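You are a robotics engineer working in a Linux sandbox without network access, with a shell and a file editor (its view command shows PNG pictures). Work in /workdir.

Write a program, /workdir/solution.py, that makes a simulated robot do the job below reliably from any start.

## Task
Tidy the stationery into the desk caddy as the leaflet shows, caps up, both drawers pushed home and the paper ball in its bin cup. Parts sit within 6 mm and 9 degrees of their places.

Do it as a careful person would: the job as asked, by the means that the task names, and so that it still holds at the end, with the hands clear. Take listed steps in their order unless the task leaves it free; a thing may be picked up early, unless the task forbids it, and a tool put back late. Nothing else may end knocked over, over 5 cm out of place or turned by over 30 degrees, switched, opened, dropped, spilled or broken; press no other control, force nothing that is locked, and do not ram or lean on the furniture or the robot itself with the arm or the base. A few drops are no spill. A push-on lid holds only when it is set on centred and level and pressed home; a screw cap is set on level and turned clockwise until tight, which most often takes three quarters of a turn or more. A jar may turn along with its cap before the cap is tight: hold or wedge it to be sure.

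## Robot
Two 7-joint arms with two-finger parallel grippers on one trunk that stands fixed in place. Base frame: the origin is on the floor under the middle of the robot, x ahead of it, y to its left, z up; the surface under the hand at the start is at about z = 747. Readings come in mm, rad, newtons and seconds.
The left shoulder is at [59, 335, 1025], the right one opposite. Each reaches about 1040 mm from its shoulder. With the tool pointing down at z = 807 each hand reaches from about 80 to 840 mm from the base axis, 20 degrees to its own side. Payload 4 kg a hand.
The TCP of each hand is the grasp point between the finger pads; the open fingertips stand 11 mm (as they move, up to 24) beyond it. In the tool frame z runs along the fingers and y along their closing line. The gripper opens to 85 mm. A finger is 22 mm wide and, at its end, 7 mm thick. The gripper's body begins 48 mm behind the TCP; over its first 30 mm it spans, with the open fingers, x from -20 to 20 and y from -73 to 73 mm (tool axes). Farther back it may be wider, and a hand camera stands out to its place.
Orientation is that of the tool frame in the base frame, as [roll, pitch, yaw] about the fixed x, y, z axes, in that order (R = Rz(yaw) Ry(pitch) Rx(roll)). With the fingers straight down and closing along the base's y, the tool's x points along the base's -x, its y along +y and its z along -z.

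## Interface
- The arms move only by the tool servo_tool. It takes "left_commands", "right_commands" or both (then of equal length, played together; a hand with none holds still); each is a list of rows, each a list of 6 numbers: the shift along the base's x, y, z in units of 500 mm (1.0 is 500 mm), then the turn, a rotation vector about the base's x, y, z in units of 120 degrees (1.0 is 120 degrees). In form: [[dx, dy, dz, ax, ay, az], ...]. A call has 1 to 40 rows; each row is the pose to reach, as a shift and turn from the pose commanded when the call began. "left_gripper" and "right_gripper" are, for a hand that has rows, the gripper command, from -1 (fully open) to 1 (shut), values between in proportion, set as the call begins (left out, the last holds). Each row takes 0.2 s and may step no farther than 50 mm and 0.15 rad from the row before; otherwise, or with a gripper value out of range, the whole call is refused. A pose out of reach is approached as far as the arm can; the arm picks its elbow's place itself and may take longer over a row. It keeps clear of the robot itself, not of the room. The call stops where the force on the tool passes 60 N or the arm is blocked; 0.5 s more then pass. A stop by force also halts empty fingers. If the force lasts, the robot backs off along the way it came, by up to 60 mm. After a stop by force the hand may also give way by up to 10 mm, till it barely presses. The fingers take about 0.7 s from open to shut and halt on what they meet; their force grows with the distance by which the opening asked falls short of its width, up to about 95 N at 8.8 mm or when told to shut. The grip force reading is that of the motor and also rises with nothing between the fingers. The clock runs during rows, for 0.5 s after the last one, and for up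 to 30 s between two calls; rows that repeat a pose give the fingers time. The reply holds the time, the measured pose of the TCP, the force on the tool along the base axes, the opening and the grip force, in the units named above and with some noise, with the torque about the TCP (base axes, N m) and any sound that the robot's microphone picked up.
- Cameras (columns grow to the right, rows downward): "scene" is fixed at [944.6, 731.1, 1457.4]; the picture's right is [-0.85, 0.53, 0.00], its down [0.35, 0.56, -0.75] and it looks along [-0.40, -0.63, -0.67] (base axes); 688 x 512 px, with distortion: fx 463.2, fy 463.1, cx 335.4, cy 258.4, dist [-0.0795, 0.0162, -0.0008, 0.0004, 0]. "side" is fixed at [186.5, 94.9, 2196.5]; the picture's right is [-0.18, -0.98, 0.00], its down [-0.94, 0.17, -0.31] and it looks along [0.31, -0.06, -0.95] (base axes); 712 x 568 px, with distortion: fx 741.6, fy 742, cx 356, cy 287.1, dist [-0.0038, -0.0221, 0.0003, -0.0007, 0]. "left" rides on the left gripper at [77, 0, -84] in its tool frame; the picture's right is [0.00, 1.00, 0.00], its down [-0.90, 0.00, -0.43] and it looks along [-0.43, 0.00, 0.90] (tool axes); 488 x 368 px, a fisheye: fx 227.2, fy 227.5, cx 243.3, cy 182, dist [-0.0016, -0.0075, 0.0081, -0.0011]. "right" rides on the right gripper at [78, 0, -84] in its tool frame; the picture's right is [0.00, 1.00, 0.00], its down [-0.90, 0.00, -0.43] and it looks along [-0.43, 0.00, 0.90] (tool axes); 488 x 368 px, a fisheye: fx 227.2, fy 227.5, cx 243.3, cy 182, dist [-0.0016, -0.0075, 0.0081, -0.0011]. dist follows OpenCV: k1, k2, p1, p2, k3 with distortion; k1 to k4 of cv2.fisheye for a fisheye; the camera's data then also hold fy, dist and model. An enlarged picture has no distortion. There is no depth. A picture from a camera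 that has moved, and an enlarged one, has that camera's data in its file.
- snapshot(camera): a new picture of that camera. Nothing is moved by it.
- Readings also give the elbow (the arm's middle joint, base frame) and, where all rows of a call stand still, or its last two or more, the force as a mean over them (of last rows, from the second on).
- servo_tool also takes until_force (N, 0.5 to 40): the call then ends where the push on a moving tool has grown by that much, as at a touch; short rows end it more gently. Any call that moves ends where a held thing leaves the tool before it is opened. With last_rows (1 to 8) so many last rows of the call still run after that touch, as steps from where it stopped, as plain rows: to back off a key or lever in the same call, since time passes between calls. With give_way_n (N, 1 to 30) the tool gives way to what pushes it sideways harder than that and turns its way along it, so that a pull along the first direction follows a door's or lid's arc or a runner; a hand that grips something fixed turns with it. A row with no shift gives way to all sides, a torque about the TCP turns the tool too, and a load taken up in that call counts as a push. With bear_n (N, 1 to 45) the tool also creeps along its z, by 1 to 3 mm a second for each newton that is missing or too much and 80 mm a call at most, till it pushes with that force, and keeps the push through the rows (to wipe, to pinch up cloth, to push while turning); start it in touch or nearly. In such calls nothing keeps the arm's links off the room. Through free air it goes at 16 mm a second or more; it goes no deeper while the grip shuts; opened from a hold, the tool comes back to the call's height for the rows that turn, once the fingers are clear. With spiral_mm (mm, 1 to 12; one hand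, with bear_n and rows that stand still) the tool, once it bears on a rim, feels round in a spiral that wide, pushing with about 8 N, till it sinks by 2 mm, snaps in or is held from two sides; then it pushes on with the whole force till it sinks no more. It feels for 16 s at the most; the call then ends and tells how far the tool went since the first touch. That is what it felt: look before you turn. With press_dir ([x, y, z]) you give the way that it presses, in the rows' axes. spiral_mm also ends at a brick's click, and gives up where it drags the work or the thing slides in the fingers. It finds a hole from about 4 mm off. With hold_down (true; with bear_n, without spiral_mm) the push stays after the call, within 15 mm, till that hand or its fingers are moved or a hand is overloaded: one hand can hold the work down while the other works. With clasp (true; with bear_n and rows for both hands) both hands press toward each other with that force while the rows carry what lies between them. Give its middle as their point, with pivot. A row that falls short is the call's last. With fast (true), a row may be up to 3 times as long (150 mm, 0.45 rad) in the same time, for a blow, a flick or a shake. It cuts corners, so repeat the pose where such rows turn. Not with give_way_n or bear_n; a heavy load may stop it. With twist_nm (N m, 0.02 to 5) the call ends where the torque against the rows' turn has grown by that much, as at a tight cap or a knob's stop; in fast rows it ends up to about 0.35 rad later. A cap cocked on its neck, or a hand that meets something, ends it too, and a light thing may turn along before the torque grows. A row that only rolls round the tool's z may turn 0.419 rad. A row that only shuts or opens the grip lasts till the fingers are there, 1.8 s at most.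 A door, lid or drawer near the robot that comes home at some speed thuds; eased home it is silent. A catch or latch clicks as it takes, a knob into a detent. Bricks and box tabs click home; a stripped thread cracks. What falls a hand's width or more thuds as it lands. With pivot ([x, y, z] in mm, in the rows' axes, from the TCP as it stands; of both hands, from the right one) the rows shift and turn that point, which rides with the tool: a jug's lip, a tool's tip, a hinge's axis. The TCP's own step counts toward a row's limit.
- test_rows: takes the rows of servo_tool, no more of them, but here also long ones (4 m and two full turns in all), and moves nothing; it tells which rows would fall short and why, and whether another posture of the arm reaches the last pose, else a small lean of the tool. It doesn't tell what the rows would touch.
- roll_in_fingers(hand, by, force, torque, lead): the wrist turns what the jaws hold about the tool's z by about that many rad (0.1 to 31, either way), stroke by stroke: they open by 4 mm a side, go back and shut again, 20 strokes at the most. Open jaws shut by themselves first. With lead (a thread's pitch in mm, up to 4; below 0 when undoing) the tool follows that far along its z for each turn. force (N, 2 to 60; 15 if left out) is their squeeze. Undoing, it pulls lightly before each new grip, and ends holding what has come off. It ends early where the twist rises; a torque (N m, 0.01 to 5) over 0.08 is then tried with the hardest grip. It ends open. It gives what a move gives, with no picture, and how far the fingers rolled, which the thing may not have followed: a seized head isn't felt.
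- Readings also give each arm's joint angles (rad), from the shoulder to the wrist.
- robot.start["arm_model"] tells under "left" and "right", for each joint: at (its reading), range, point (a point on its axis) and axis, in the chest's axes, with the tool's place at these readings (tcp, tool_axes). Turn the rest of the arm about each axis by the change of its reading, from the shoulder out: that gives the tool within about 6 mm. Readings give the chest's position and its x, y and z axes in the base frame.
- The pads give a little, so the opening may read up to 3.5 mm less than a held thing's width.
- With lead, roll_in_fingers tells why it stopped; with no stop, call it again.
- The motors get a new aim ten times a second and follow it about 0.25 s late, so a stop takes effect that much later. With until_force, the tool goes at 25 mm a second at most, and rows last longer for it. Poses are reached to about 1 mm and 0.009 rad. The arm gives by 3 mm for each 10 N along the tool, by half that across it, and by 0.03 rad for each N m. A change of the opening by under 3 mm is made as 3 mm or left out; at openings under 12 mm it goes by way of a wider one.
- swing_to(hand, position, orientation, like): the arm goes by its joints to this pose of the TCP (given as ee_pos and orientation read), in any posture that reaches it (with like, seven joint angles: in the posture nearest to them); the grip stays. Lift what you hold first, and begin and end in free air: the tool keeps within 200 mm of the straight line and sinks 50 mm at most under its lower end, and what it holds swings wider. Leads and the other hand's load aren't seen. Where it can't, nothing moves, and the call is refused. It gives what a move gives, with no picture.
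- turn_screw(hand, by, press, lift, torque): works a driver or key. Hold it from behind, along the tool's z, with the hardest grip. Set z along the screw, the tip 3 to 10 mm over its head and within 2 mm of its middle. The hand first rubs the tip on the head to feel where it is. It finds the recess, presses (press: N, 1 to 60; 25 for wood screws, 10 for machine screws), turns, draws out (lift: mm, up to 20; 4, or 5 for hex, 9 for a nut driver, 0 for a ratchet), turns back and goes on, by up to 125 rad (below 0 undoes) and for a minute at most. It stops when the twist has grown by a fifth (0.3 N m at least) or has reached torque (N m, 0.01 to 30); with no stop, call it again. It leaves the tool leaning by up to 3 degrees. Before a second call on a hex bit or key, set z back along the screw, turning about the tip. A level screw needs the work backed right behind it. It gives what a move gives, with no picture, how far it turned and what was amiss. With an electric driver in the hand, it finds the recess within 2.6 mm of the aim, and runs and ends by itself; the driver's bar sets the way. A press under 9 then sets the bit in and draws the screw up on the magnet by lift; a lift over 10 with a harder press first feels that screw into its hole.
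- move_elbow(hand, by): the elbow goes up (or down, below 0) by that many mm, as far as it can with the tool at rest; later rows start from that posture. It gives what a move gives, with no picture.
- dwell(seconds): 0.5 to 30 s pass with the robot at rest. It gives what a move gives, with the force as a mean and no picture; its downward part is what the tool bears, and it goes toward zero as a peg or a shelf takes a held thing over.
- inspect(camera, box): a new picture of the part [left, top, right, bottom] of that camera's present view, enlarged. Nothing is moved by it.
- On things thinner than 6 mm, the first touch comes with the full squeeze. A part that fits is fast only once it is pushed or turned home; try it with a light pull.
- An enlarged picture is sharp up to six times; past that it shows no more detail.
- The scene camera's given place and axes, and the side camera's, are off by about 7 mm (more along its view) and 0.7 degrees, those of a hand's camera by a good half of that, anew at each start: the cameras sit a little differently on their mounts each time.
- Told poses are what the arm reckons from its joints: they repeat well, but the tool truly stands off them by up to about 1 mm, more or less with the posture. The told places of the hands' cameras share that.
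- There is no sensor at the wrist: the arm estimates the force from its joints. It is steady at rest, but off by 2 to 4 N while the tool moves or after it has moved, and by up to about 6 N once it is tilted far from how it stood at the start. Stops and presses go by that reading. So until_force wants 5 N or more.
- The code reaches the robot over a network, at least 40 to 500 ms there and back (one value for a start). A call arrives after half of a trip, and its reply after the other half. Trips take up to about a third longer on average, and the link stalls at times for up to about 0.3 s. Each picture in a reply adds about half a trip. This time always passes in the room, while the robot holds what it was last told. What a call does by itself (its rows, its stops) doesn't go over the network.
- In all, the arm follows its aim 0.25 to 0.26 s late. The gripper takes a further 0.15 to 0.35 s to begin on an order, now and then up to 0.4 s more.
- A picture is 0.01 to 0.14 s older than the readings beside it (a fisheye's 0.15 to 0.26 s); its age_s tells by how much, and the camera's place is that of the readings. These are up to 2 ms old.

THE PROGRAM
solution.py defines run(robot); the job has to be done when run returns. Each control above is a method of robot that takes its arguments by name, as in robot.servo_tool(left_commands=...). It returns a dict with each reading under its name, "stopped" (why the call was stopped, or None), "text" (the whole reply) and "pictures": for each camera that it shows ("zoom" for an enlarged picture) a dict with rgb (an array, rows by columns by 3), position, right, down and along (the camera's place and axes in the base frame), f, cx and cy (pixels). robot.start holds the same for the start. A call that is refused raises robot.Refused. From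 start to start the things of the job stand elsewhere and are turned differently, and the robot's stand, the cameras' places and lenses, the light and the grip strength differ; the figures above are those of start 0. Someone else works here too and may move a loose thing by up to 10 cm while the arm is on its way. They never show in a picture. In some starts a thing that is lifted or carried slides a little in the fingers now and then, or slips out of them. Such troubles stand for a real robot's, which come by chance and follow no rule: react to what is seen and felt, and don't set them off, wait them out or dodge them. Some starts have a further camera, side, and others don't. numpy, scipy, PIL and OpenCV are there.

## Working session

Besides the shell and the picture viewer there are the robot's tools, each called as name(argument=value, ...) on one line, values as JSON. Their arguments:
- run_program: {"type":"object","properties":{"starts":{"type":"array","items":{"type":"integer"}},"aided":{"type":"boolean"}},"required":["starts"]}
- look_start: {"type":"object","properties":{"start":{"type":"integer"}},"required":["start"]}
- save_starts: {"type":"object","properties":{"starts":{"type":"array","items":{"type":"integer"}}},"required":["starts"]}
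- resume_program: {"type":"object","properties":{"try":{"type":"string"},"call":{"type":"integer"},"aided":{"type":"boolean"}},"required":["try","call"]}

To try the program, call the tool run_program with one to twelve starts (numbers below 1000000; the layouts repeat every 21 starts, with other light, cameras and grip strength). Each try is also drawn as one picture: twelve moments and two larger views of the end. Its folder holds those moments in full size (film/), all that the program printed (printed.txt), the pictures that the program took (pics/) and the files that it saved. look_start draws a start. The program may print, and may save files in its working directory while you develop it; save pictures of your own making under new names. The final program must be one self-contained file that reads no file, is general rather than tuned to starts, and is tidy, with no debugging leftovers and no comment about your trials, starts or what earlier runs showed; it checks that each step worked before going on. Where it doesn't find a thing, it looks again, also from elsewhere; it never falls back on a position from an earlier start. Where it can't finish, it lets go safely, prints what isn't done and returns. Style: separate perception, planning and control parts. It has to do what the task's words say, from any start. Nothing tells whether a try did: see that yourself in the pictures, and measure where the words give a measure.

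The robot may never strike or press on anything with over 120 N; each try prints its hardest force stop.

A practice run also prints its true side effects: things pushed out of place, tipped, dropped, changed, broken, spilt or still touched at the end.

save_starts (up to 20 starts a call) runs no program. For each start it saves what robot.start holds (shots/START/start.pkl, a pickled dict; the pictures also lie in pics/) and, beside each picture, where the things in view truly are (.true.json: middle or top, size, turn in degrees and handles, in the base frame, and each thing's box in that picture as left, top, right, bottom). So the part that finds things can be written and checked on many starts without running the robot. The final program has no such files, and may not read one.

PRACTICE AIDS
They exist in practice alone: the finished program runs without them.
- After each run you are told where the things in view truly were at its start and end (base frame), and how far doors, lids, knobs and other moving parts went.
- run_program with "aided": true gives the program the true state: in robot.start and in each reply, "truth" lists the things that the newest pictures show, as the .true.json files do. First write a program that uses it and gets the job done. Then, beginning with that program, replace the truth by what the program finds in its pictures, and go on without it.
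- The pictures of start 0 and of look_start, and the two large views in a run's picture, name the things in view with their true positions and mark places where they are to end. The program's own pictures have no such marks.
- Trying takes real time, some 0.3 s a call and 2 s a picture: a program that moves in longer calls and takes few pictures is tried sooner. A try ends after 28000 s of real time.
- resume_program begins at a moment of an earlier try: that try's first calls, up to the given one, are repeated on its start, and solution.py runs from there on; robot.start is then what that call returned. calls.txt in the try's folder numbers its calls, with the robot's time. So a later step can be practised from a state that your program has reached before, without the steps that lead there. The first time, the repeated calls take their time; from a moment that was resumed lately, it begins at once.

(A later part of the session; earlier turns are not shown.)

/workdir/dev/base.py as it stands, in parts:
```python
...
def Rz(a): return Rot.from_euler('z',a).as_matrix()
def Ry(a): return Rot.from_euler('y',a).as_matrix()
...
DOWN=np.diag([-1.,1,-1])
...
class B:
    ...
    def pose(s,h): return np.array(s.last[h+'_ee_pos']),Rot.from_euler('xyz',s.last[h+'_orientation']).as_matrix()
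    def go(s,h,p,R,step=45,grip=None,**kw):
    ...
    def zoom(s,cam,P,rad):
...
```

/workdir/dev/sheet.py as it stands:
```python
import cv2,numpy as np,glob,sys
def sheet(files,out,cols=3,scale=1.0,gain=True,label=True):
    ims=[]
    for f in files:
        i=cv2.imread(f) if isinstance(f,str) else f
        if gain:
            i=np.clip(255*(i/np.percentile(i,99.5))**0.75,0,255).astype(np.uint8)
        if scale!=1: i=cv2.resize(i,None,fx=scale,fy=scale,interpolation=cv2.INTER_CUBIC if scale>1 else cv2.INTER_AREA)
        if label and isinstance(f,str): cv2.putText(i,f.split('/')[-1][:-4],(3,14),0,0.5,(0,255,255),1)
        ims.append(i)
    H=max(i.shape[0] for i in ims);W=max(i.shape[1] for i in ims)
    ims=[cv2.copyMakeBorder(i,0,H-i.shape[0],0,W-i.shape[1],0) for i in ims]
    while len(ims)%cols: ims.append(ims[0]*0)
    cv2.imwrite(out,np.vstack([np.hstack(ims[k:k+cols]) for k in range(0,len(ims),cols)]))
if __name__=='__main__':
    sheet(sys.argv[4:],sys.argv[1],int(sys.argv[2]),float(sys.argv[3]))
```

View /workdir/my/a.png

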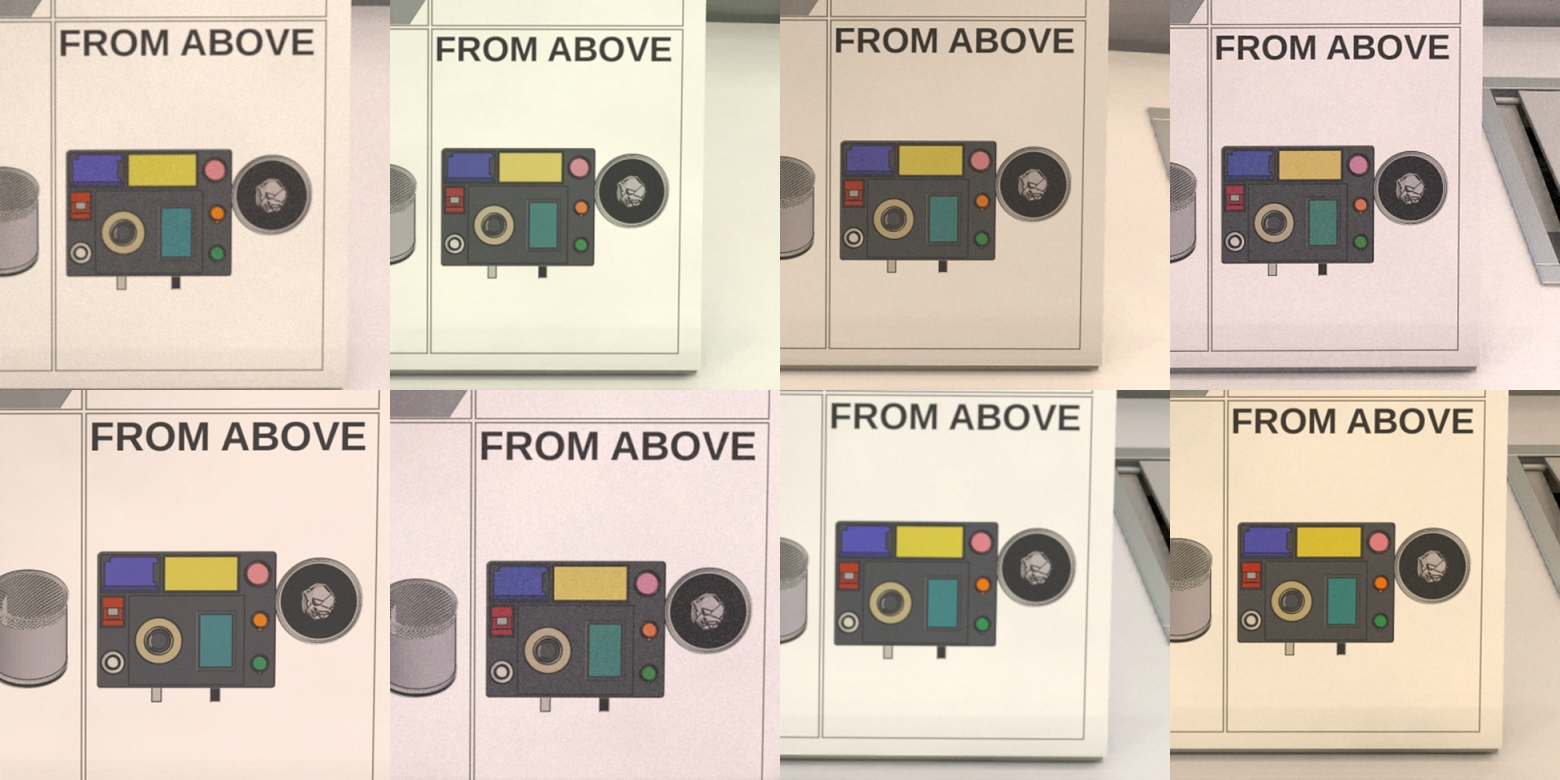

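View /workdir/my/b.png

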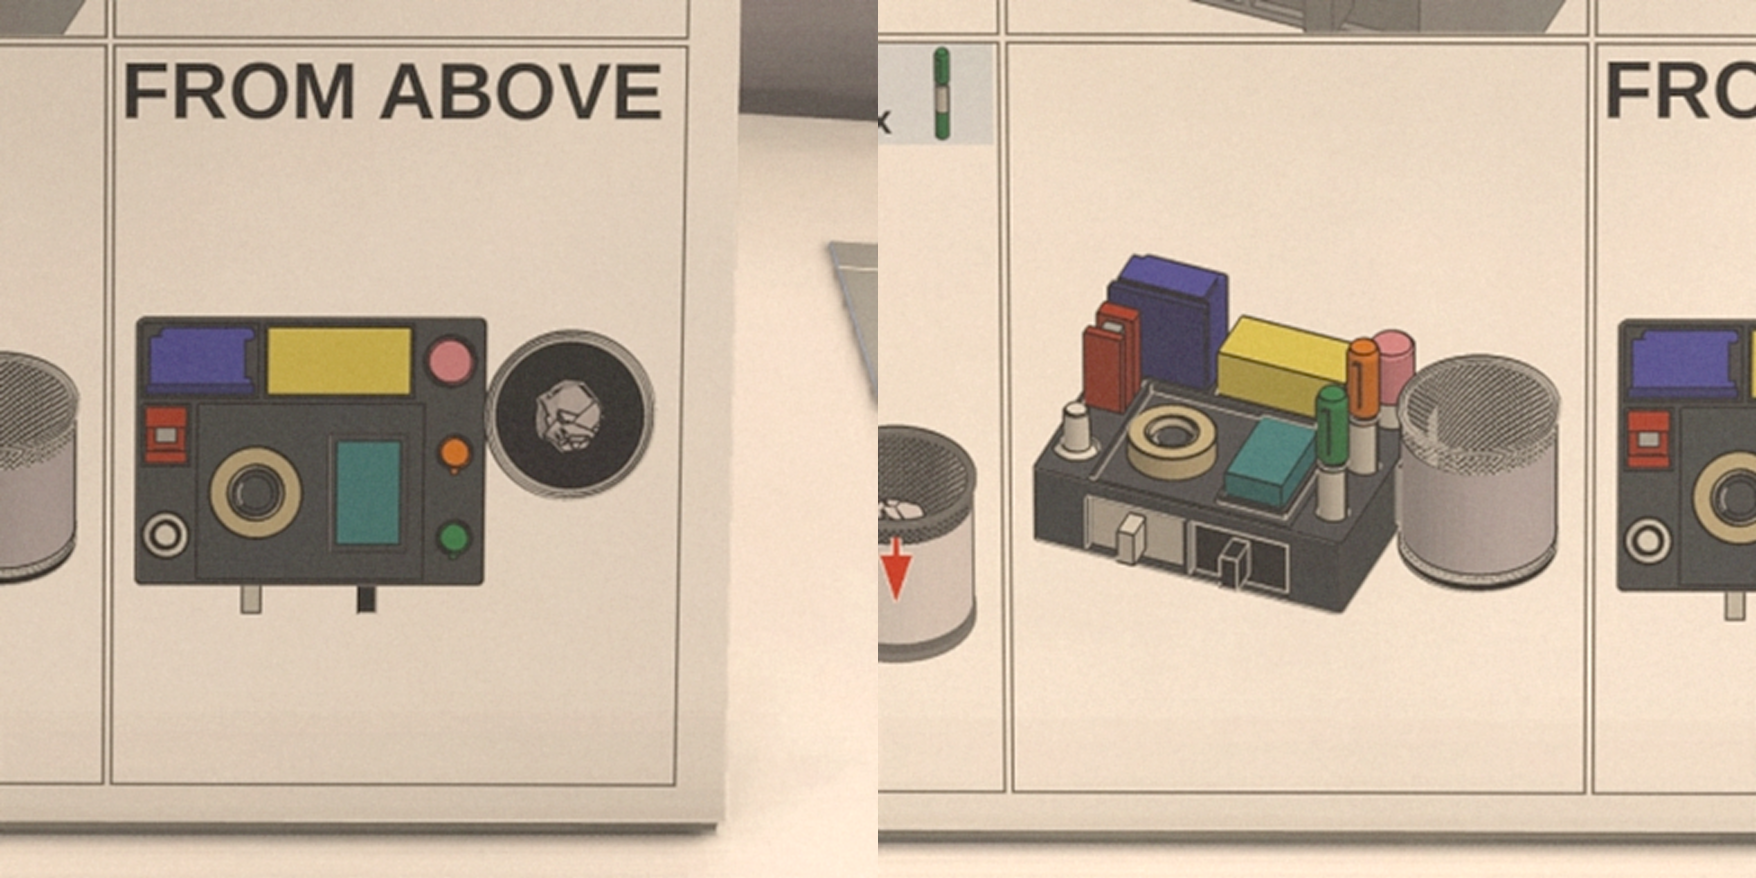

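```bash
cd /workdir; cat >> dev/base.py <<'E'
    def look(s,h,P,dist,az,tilt,rad,flip=False):
        """camera looks at P from azimuth az (direction of view), tilt from vertical"""
        R=Rz(az)@Ry(-(tilt-0.445))@DOWN
        if flip: R=Rz(az)@Ry(-(tilt+0.445))@Rz(np.pi)@DOWN
        al=R@np.array([-.43,0,.903]); cam=np.array(P)-al*dist
        al=R@np.array([-.2,0,.98]); cam=np.array(P)-al*dist
        p=cam-R@np.array([77,0,-84])
        if p[2]<880: print('low',p); return
        s.go(h,p,R)
        z=s.zoom(h,P,rad)
        s.log.append(dict(hand=h,pic=z,pose=s.pose(h),P=P))
        return z
import builtins
_f=open('log.txt','w')
def print(*a): builtins.print(*a,file=_f,flush=True)
E
cat dev/base.py - > solution.py <<'E'
def run(robot):
    b=B(robot)
    T=robot.start['truth']
    def g(n,i=0): return np.array([t for t in T if t['name']==n][i]['centre'])
    b.go('right',[400,-450,1100],DOWN)
    for n,i,rad in (('pocket punch',0,50),('pocket stapler',0,48),('clip drawer',0,55),('sticky tape',0,28),('staple box',0,32)):
        P=g(n,i)
        for az,t in ((0,0.25),(0,1.0),(-1.2,0.85),(1.2,0.85)):
            if n in('sticky tape','staple box') and az: continue
            b.go('left',b.pose('left')[0]*[1,1,0]+[0,0,980],b.pose('left')[1])
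            b.look('left',P,270,az,t,rad)
    b.go('left',[400,450,1100],DOWN)
    c=np.array([655,-10,780])
    for az,t,d in ((0,0.25,300),(0,0.45,300),(0.7,0.45,300),(-0.7,0.45,300),(1.5,0.45,300),(0,1.2,380),(0.7,1.0,340),(1.3,.9,340)):
        b.look('right',c,d,az,t,105)
    for n,i,rad in (('board marker',0,60),('board marker',1,60),('memo block',0,50),('paste stick',0,50),('correction fluid',0,40),('clip drawer',1,55),('paper ball',0,25)):
        P=g(n,i)
        for az,t in ((0,0.45),(0,1.0)):
            b.go('right',b.pose('right')[0]*[1,1,0]+[0,0,980],b.pose('right')[1])
            b.look('right',P,280,az,t,rad)
    pickle.dump(b.log,open('views.pkl','wb'))
E
```

```text
(no output)
```

run_program(starts=[7], aided=true)

```text
start 7: the program ran to its end; ended at 187 s after 146 calls; force stops 0; side effects: none; picture: runs/007_start7/film.png
truly, at the start (base frame, mm): desk caddy middle [655.0, -27.0, 790.0], turned -84.0 degrees; pocket punch middle [590.0, 467.0, 759.0], turned 127.0 degrees; pocket stapler middle [430.0, 311.0, 757.0], turned -146.0 degrees; memo block middle [689.0, -228.0, 778.0], turned 117.0 degrees; paste stick middle [777.0, -392.0, 788.0], turned 116.0 degrees; correction fluid middle [817.0, -21.0, 778.0], turned -6.0 degrees; board marker middle [552.0, -306.0, 752.0], turned -102.0 degrees; board marker middle [595.0, -377.0, 752.0], turned 100.0 degrees; sticky tape middle [722.0, 198.0, 750.0], turned -37.0 degrees; staple box middle [652.0, 317.0, 752.0], turned 159.0 degrees; clip drawer middle [607.0, 176.0, 759.0], turned -84.0 degrees; clip drawer middle [481.0, -116.0, 759.0], turned -142.0 degrees; paper ball middle [506.0, -218.0, 758.0], turned -82.0 degrees; desk caddy leaflet middle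 [900.0, 274.0, 870.0], turned -83.0 degrees
truly, at the end (base frame, mm): desk caddy middle [655.0, -27.0, 790.0], turned -84.0 degrees; pocket punch middle [590.0, 467.0, 759.0], turned 127.0 degrees; pocket stapler middle [430.0, 311.0, 757.0], turned -146.0 degrees; memo block middle [689.0, -228.0, 778.0], turned 117.0 degrees; paste stick middle [777.0, -392.0, 788.0], turned 116.0 degrees; correction fluid middle [817.0, -21.0, 778.0], turned -6.0 degrees; board marker middle [552.0, -306.0, 752.0], turned -102.0 degrees; board marker middle [595.0, -377.0, 752.0], turned 100.0 degrees; sticky tape middle [722.0, 198.0, 750.0], turned -37.0 degrees; staple box middle [652.0, 317.0, 752.0], turned 159.0 degrees; clip drawer middle [607.0, 176.0, 759.0], turned -84.0 degrees; clip drawer middle [481.0, -116.0, 759.0], turned -142.0 degrees; paper ball middle [506.0, -218.0, 758.0], turned -82.0 degrees
truly, parts that move: end desk cable flap turns from 0 (shut) to 95 (open) degrees: -0 at the start, -0 to -0 on the way, -0 at the end
```

```bash
cd /workdir; ls runs/007_start7 ; grep -c low runs/007_start7/log.txt; python3 - <<'E'
import sys,pickle,cv2; sys.path.insert(0,'dev')
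from sheet import sheet
import glob
V=pickle.load(open(glob.glob('runs/007_start7/**/views.pkl',recursive=True)[0],'rb'))
print(len(V))
im=[v['pic']['rgb'][::-1,::-1,::-1].copy() for v in V]
for k,i in enumerate(im): cv2.putText(i,str(k),(3,20),0,.7,(0,0,0),2)
sheet(im[:12],'my/a.png',4,0.95)
sheet(im[16:24],'my/b.png',4,0.95)
sheet(im[12:16]+im[24:],'my/c.png',6,0.6)
E
```

```text
calls.txt
film
film.png
log.txt
pics
printed.txt
solution.py
views.pkl
0
38
```

View /workdir/my/a.png

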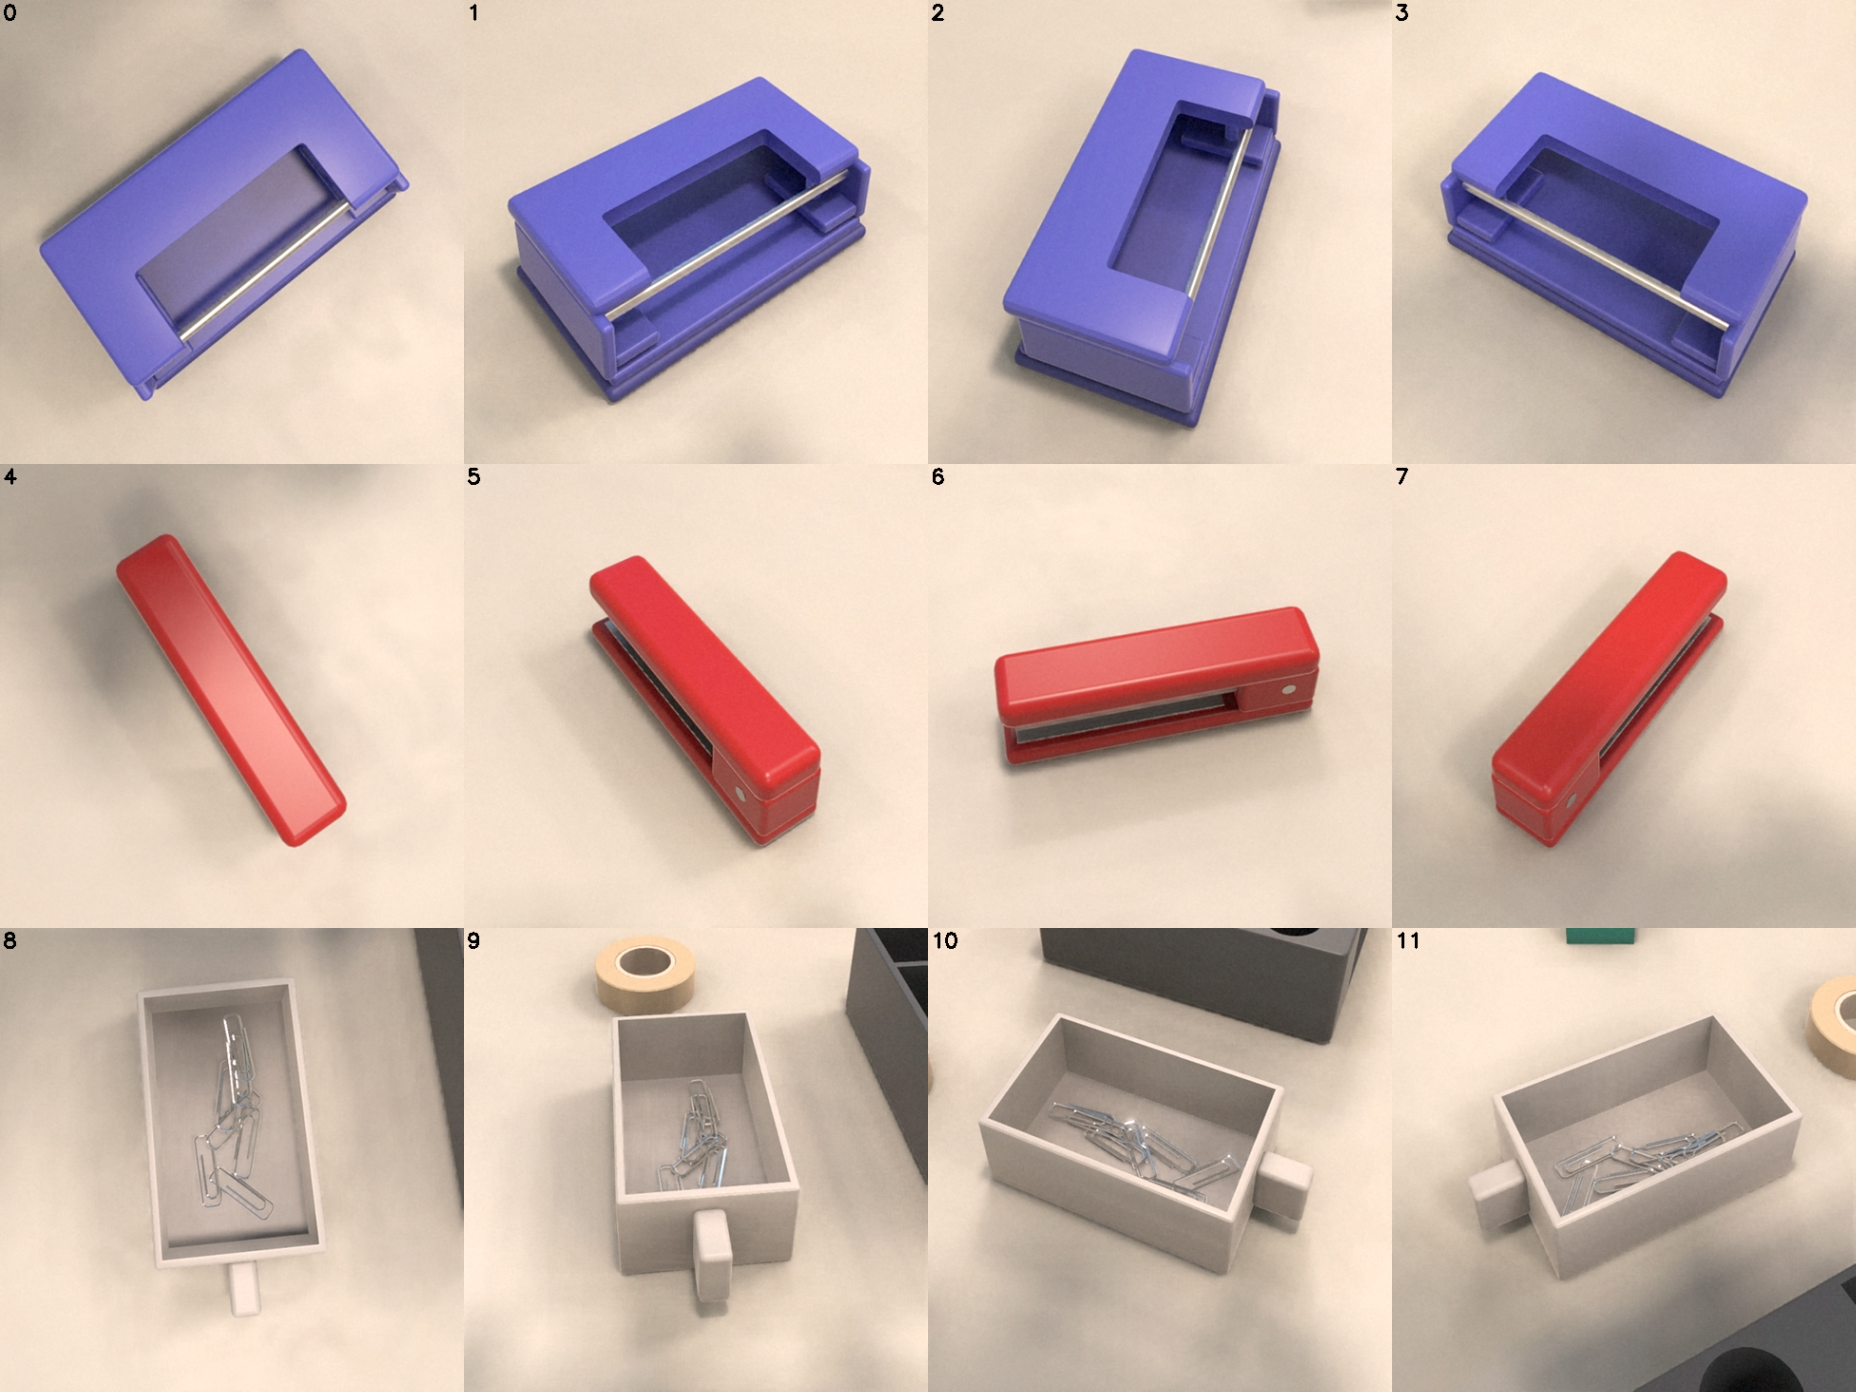

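View /workdir/my/b.png

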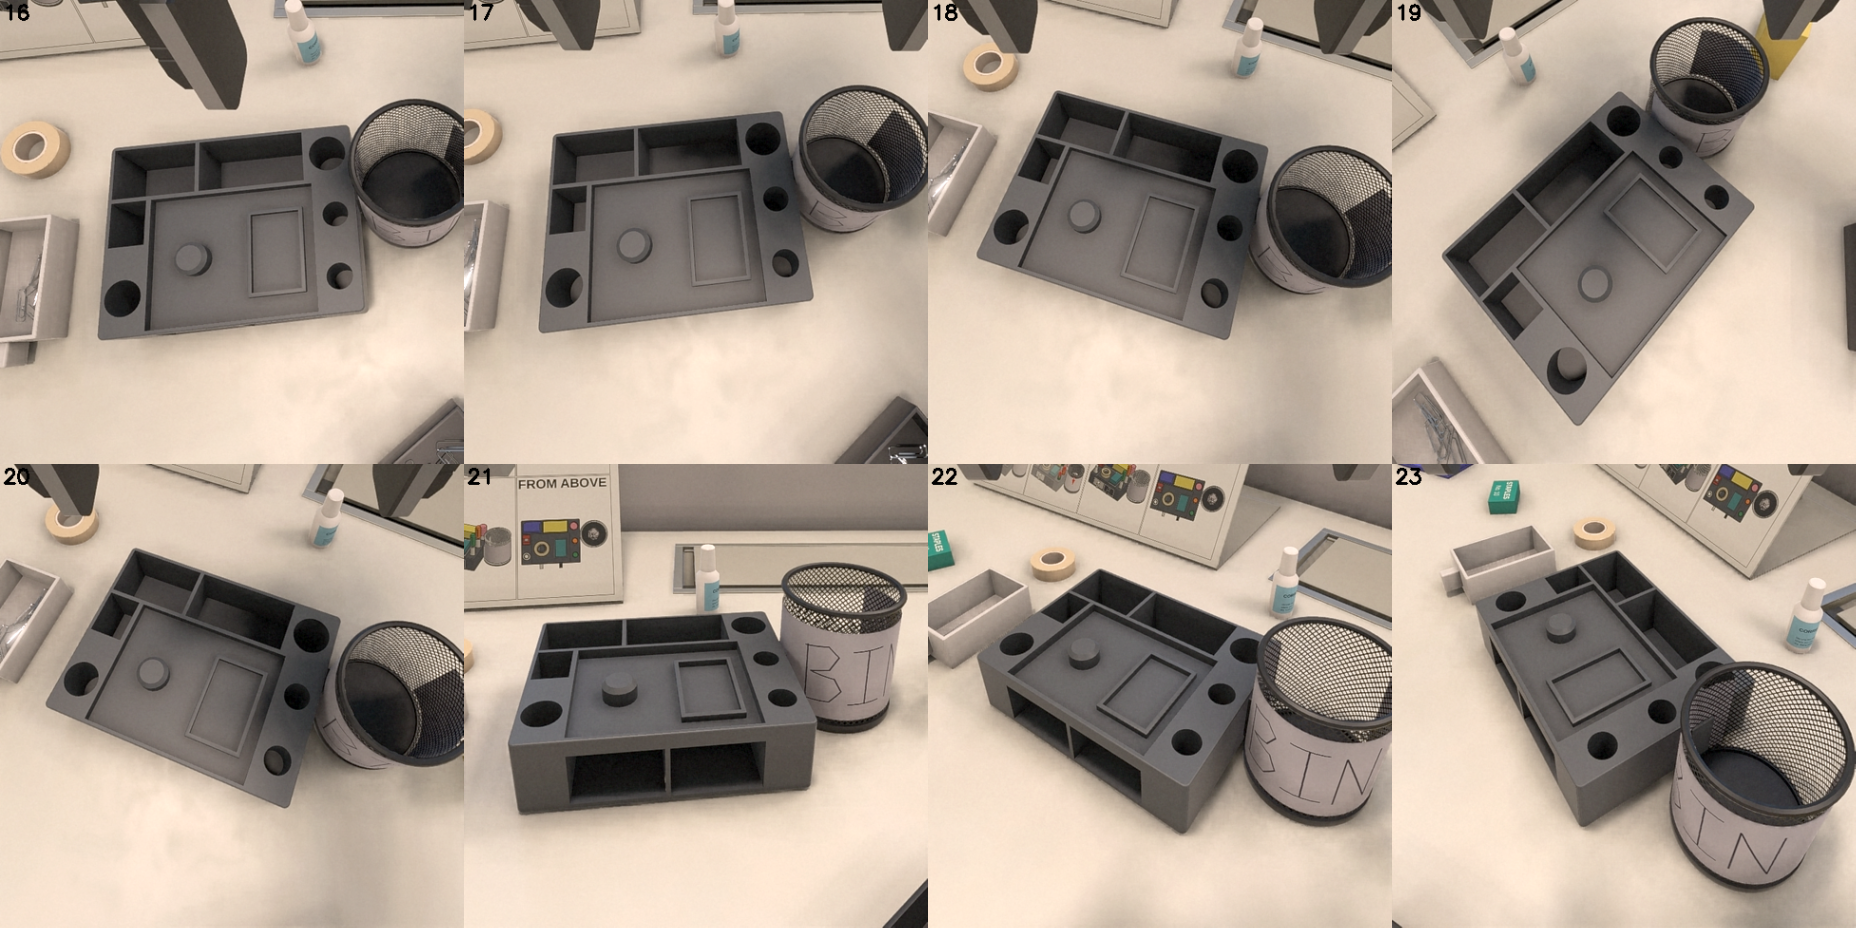

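View /workdir/my/c.png

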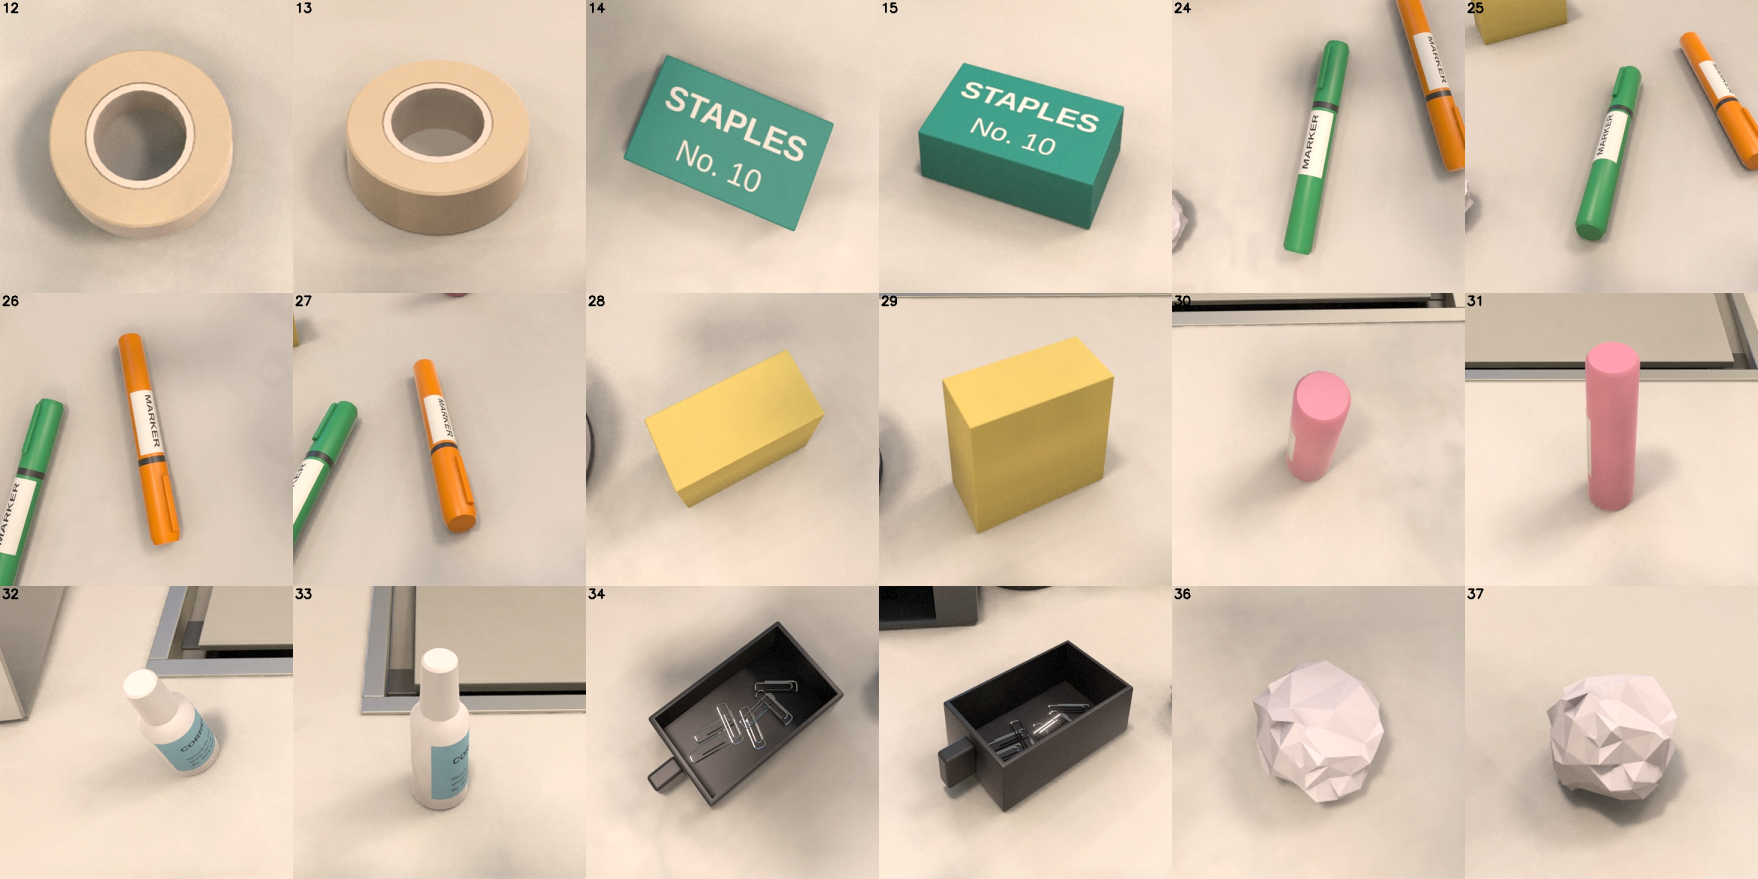

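```bash
cd /workdir; mkdir -p src; cat > src/10_geometry.py <<'E'
# ======================================================================================
# Geometry
# ======================================================================================

EX, EY, EZ = np.eye(3)


def unit(v):
    v = np.asarray(v, float)
    return v / np.maximum(np.linalg.norm(v, axis=-1, keepdims=True), 1e-12)


def turn(axis, angle):
    """Rotation matrices about a unit axis, one for each angle."""
    k = np.array([[0, -axis[2], axis[1]], [axis[2], 0, -axis[0]], [-axis[1], axis[0], 0]], float)
    angle = np.asarray(angle, float)[..., None, None]
    return np.eye(3) + np.sin(angle) * k + (1 - np.cos(angle)) * (k @ k)


def frame(rotation=None, position=(0, 0, 0)):
    """4 x 4 poses from rotations and positions."""
    rotation = np.eye(3) if rotation is None else np.asarray(rotation, float)
    position = np.asarray(position, float)
    pose = np.zeros(np.broadcast_shapes(rotation.shape[:-2], position.shape[:-1]) + (4, 4))
    pose[..., :3, :3], pose[..., :3, 3], pose[..., 3, 3] = rotation, position, 1
    return pose


def inverse(pose):
    back = np.swapaxes(pose[..., :3, :3], -1, -2)
    return frame(back, -(back @ pose[..., :3, 3, None])[..., 0])


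def apply(pose, points):
    """Points (n, 3) carried by poses (..., 4, 4)."""
    return np.asarray(points, float) @ np.swapaxes(pose[..., :3, :3], -1, -2) + pose[..., None, :3, 3]


def shifted(pose, shift):
    out = np.array(pose, float)
    out[..., :3, 3] += shift
    return out


def nudged(pose, step):
    """The pose shifted by step[:3] and turned about its own origin by the rotation vector step[3:]."""
    return frame(Rotation.from_rotvec(step[3:]).as_matrix() @ pose[:3, :3], pose[:3, 3] + step[:3])


def step_between(start, end):
    """The step that `nudged` needs to take one pose to another."""
    spin = Rotation.from_matrix(end[:3, :3] @ start[:3, :3].T).as_rotvec()
    return np.r_[end[:3, 3] - start[:3, 3], spin]


def gap(start, end):
    """Distance (mm) and angle (degrees) between two poses."""
    step = step_between(start, end)
    return np.linalg.norm(step[:3]), np.degrees(np.linalg.norm(step[3:]))


def wrapped(angle):
    return (angle + np.pi) % (2 * np.pi) - np.pi
E
cat > src/00_head.py <<'E'
"""Tidies the stationery into the desk caddy as its leaflet shows."""
import itertools
from dataclasses import dataclass, field

import cv2
import numpy as np
from scipy import ndimage
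from scipy.spatial.transform import Rotation
E
cat > src/40_arm.py <<'E'
class Arm:
    """Kinematics of one arm: a ball-jointed shoulder and wrist with an elbow between them."""

    SWIVELS = np.radians([-40, -20, 0, 20, 40, 60])    # of the elbow, outward from straight up

    def __init__(self, side, start):
        model = start["arm_model"][side]
        chest = frame(np.array(start["chest axes"]).T, start["chest position"])
        self.side = side
        self.outward = 1 if side == "left" else -1
        self.low, self.high = np.array(model["range"]).T
        self.points = apply(chest, model["point"])
        self.axes = unit(np.array(model["axis"]) @ chest[:3, :3].T)
        tool_axes = Rotation.from_matrix(np.array(model["tool_axes"]).T).as_matrix()
        self.tool = chest @ frame(tool_axes, model["tcp"])
        self.tool, self.points, self.axes = self.forward(-np.array(model["at"]))
        self.signs = np.sign(self.axes[:, 1] + self.axes[:, 2])
        self.shoulder = self.points[1]
        self.upper, self.fore = np.diff(self.points[[1, 3, 5], 2])
        self.hand = self.tool[2, 3] - self.points[5, 2]

    def forward(self, joints):
        """Tool pose, and a point and the direction of each joint's axis, for joints (..., 7)."""
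        joints = np.asarray(joints, float)
        rotation = np.broadcast_to(np.eye(3), joints.shape[:-1] + (3, 3))
        origin = np.zeros(joints.shape[:-1] + (3,))
        points, axes = [], []
        for i, (point, axis) in enumerate(zip(self.points, self.axes)):
            points.append(origin + rotation @ point)
            axes.append(rotation @ axis)
            rotation = rotation @ turn(axis, joints[..., i])
            origin = points[-1] - rotation @ point
        return frame(rotation, origin) @ self.tool, np.stack(points, -2), np.stack(axes, -2)

    def wrist(self, tools):
        return tools[..., :3, 3] - self.hand * tools[..., :3, 2]

    def postures(self, tools):
        """Nearly exact joint angles (n, postures, 7) for tool poses (n, 4, 4), and what each costs."""
        line = self.wrist(tools) - self.shoulder
        span = np.linalg.norm(line, axis=-1)
        along = line / span[:, None]
        up = unit(EZ - along * along[:, 2:])
        out = np.cross(up, along) * self.outward
        ahead = np.minimum((span ** 2 + self.upper ** 2 - self.fore ** 2) / (2 * span), self.upper - 1e-3)
        radius = np.sqrt(self.upper ** 2 - ahead ** 2)
        swivel = self.SWIVELS[:, None]
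        elbow = (along * ahead[:, None])[:, None] + radius[:, None, None] * (
            up[:, None] * np.cos(swivel) + out[:, None] * np.sin(swivel))
        upper, fore = unit(elbow), unit(line[:, None] - elbow)
        hinge = unit(np.cross(upper, fore))
        bend = np.arccos(np.clip(np.sum(upper * fore, -1), -1, 1))
        shoulder = np.stack([np.cross(hinge, upper), hinge, upper], -1)
        wrist = np.stack([np.cross(hinge, fore), hinge, fore], -2) @ (tools[:, None, :3, :3] @ self.tool[:3, :3].T)
        joints = np.concatenate([
            np.concatenate([self._ball(shoulder, a), bend[..., None], self._ball(wrist, b)], -1)
            for a in (1, -1) for b in (1, -1)], 1) * self.signs
        cost = self.strain(joints) + np.tile(0.6 * (self.SWIVELS - 0.2) ** 2, 4)
        cost[span > self.upper + self.fore - 6] = np.inf
        return joints, cost

    @staticmethod
    def _ball(rotation, sign):
        """The z, y, z angles of a ball joint."""
        return np.stack([np.arctan2(sign * rotation[..., 1, 2], sign * rotation[..., 0, 2]),
                         sign * np.arccos(np.clip(rotation[..., 2, 2], -1, 1)),
                         np.arctan2(sign * rotation[..., 2, 1], -sign * rotation[..., 2, 0])], -1)

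    def strain(self, joints):
        """How awkward postures are: near a limit, stretched, with a straight wrist or a twisted shoulder."""
        room = np.minimum(joints - self.low, self.high - joints)
        cost = np.sum(4 * np.clip(0.5 - room, 0, None) ** 2, -1)
        cost += 8 * np.clip(0.35 - np.abs(joints[..., 5]), 0, None) ** 2
        cost += 4 * np.clip(0.75 - joints[..., 3], 0, None) ** 2
        cost += 0.3 * np.sum(np.clip(np.abs(joints[..., [0, 2]]) - 1.5, 0, None) ** 2, -1)
        return np.where(room.min(-1) > 0.14, cost, np.inf)

    def solve(self, tools, joints, rounds=6):
        """Joint angles near `joints` that reach `tools` exactly, and whether they do within the limits."""
        joints = np.array(joints, float)
        for _ in range(rounds):
            now, points, axes = self.forward(joints)
            spin = Rotation.from_matrix((tools[..., :3, :3] @ np.swapaxes(now[..., :3, :3], -1, -2)).reshape(-1, 3, 3))
            miss = np.concatenate([(tools[..., :3, 3] - now[..., :3, 3]) / 300,
                                   spin.as_rotvec().reshape(joints.shape[:-1] + (3,))], -1)
            slope = np.concatenate([np.cross(axes, now[..., None, :3, 3] - points) / 300, axes], -1)
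            normal = np.swapaxes(slope, -1, -2) @ slope + 1e-4 * np.eye(6)
            joints += np.clip((slope @ np.linalg.solve(normal, miss[..., None]))[..., 0], -0.4, 0.4)
        room = np.minimum(joints - self.low, self.high - joints).min(-1)
        return joints, (np.abs(miss).max(-1) < 0.003) & (room > 0.06)
E
cat > dev/kit.py <<'E'
import pickle, time, builtins
_f=open('log.txt','w')
def log(*a): builtins.print(*a,file=_f,flush=True)
np.set_printoptions(precision=3,suppress=True,linewidth=160)
DOWN=np.diag([-1.,1,-1])
class D:
    def __init__(s,robot):
        s.r=robot; s.last=robot.start; s.views=[]
        s.arms={h:Arm(h,robot.start) for h in('left','right')}
    def pose(s,h): return frame(Rotation.from_euler('xyz',s.last[h+'_orientation']).as_matrix(),s.last[h+'_ee_pos'])
    def q(s,h): return np.array(s.last[h+'_joint angles'])
    def swing(s,h,T,idx=None):
        a=s.arms[h]; J,c=a.postures(T[None]); J,c=J[0],c[0]
        c=c+0.05*np.sum((J-s.q(h))**2,-1)
        k=np.argmin(c) if idx is None else idx
        if not np.isfinite(c[k]): log('unreachable',T[:3,3]); return False
        q,ok=a.solve(T,J[k]); t=time.time(); t0=s.last['time_s']; q0=s.q(h)
        try: s.last=s.r.swing_to(hand=h,position=T[:3,3].tolist(),orientation=Rotation.from_matrix(T[:3,:3]).as_euler('xyz').tolist(),like=q.tolist())
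        except s.r.Refused as e: log('refused',e,q0,q); return False
        log('swing',h,ok,'dq',round(np.abs(q-q0).max(),2),'qerr',round(np.abs(s.q(h)-q).max(),3),'err',step_between(T,s.pose(h)),s.last['stopped'],'sim',round(s.last['time_s']-t0,1),'rt',round(time.time()-t,1))
        return True
    def line(s,h,T,step=30,hold=1,grip=None,quiet=False,**kw):
        d=step_between(s.pose(h),T); n=int(max(np.linalg.norm(d[:3])/step,np.linalg.norm(d[3:])/0.13))+1
        rows=[list(np.r_[d[:3]/500,d[3:]/np.radians(120)]*min(i/n,1)) for i in range(1,n+1+hold)]
        a={h+'_commands':rows}; q0=s.q(h)
        if grip is not None: a[h+'_gripper']=grip
        s.last=s.r.servo_tool(**a,**kw)
        if not quiet: log('line',h,'err',step_between(T,s.pose(h)),s.last['stopped'],'dq',s.q(h)-q0,'F',s.last[h+'_wrist_force'],'w',s.last[h+'_gripper_width'],s.last[h+'_finger_force'])
    def grip(s,h,g,n=1):
        s.last=s.r.servo_tool(**{h+'_commands':[[0]*6]*n,h+'_gripper':g}); log('grip',g,s.last[h+'_gripper_width'],s.last[h+'_finger_force'],s.last['time_s'])
    def zoom(s,h,P,rad,tag=''):
        T=s.pose(h); c=apply(inverse(T),[P])[0]-[77,0,-84]
        c=np.array([c[1],-.9*c[0]-.43*c[2],-.43*c[0]+.9*c[2]])
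        r=np.hypot(c[0],c[1]); t=np.arctan2(r,c[2]); u=np.array([243.3,182])+227.2*t*c[:2]/r; k=227*rad/np.linalg.norm(c)
        b=[max(0,u[0]-k),max(0,u[1]-k),min(488,u[0]+k),min(368,u[1]+k)]
        r=s.r.inspect(camera=h,box=[int(x) for x in b])
        s.views.append(dict(hand=h,pic=r['pictures']['zoom'],tool={k:s.pose(k) for k in s.arms},width={k:s.last[k+'_gripper_width'] for k in s.arms},tag=tag,truth=r.get('truth')))
    def viewpose(s,P,dist,az,tilt,flip=False):
        R=turn(EZ,az)@turn(EY,-(tilt-0.2))@DOWN
        if flip: R=turn(EZ,az)@turn(EY,-(tilt+0.2))@turn(EZ,np.pi)@DOWN
        cam=np.array(P)-R@unit([-.2,0,.98])*dist
        return frame(R,cam-R@np.array([77,0,-84]))
    def save(s): pickle.dump(s.views,open('views.pkl','wb'))
E
cat src/00_head.py src/10_geometry.py src/40_arm.py dev/kit.py - > solution.py <<'E'
def run(robot):
    d=D(robot)
    d.swing('right',frame(DOWN,[400,-450,1100]))
    # gripper portraits
    for yaw in (0,np.pi/2,-np.pi/2):
        T=frame(turn(EZ,yaw)@DOWN,[520,130,950]); d.swing('left',T)
        P=T[:3,3]+[0,0,60]
        d.swing('right',d.viewpose(P,380,np.pi/2,np.pi/2))
        for g in ((-1,-0.2,0.5) if yaw>0 else (-1,)):
            d.grip('left',g); d.zoom('right',P,100,'grip'); d.zoom('left',apply(d.pose('left'),[[0,0,0]])[0],75,'fingers')
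        d.zoom('right',P+[0,0,120],200,'wrist')
    for g in (-1,-0.5,0,0.03,0.1,0.5,0.7,0.8,0.9,1,-1): d.grip('left',g)
    T=d.pose('left')
    for k in range(6):
        T=shifted(T,[0.4,-0.3,0.2]); d.line('left',T)
    for k in range(3):
        T=nudged(T,np.array([0,0,0,.003,.002,-.003])); d.line('left',T)
    T=shifted(T,[0,0,-60]); d.line('left',T,step=10); d.line('left',T); d.line('left',T,hold=4)
    d.swing('left',frame(DOWN,[400,450,1100]))
    c=np.array([655,-10,780.])
    for h,az,t,dist,fl in (('right',0,0.3,290,0),('right',0.5,0.5,280,0),('right',1.2,0.45,280,0),('right',-0.8,0.5,280,0),('right',0.5,0.3,320,1),('right',0.1,1.15,330,0),('right',0.7,1.0,330,0),('right',1.3,.9,330,0),('right',0.2,0.6,320,1),
            ('left',0,0.3,290,0),('left',-0.5,0.5,280,0),('left',-1.2,0.45,280,0),('left',0.8,0.5,280,0),('left',-0.5,0.3,320,1),('left',-0.1,1.15,330,0),('left',-0.7,1.0,330,0),('left',-1.3,.9,330,0),('left',-0.2,0.6,320,1)):
        if h=='left' and az==0: d.swing('right',frame(DOWN,[400,-450,1100]))
        if d.swing(h,d.viewpose(c,dist,az,t,fl)):
            d.zoom(h,c+[0,45,0],75,'caddy'); d.zoom(h,c+[0,-65,0],95,'caddy')
    d.save()
E
```

```text
(no output)
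```

run_program(starts=[7], aided=true)

```text
start 7: the program ran to its end; ended at 221 s after 104 calls; force stops 0; side effects: none; picture: runs/008_start7/film.png
truly, at the start (base frame, mm): desk caddy middle [655.0, -27.0, 790.0], turned -84.0 degrees; pocket punch middle [590.0, 467.0, 759.0], turned 127.0 degrees; pocket stapler middle [430.0, 311.0, 757.0], turned -146.0 degrees; memo block middle [689.0, -228.0, 778.0], turned 117.0 degrees; paste stick middle [777.0, -392.0, 788.0], turned 116.0 degrees; correction fluid middle [817.0, -21.0, 778.0], turned -6.0 degrees; board marker middle [552.0, -306.0, 752.0], turned -102.0 degrees; board marker middle [595.0, -377.0, 752.0], turned 100.0 degrees; sticky tape middle [722.0, 198.0, 750.0], turned -37.0 degrees; staple box middle [652.0, 317.0, 752.0], turned 159.0 degrees; clip drawer middle [607.0, 176.0, 759.0], turned -84.0 degrees; clip drawer middle [481.0, -116.0, 759.0], turned -142.0 degrees; paper ball middle [506.0, -218.0, 758.0], turned -82.0 degrees; desk caddy leaflet middle [900.0, 274.0, 870.0], turned -83.0 degrees
truly, at the end (base frame, mm): desk caddy middle [655.0, -27.0, 790.0], turned -84.0 degrees; pocket punch middle [590.0, 467.0, 759.0], turned 127.0 degrees; pocket stapler middle [430.0, 311.0, 757.0], turned -146.0 degrees; memo block middle [689.0, -228.0, 778.0], turned 117.0 degrees; paste stick middle [777.0, -392.0, 788.0], turned 116.0 degrees; correction fluid middle [817.0, -21.0, 778.0], turned -6.0 degrees; board marker middle [552.0, -306.0, 752.0], turned -102.0 degrees; board marker middle [595.0, -377.0, 752.0], turned 100.0 degrees; sticky tape middle [722.0, 198.0, 750.0], turned -37.0 degrees; staple box middle [652.0, 317.0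, 752.0], turned 159.0 degrees; clip drawer middle [607.0, 176.0, 759.0], turned -84.0 degrees; clip drawer middle [481.0, -116.0, 759.0], turned -142.0 degrees; paper ball middle [506.0, -218.0, 758.0], turned -82.0 degrees
truly, parts that move: end desk cable flap turns from 0 (shut) to 95 (open) degrees: -0 at the start, -0 to -0 on the way, -0 at the end
```

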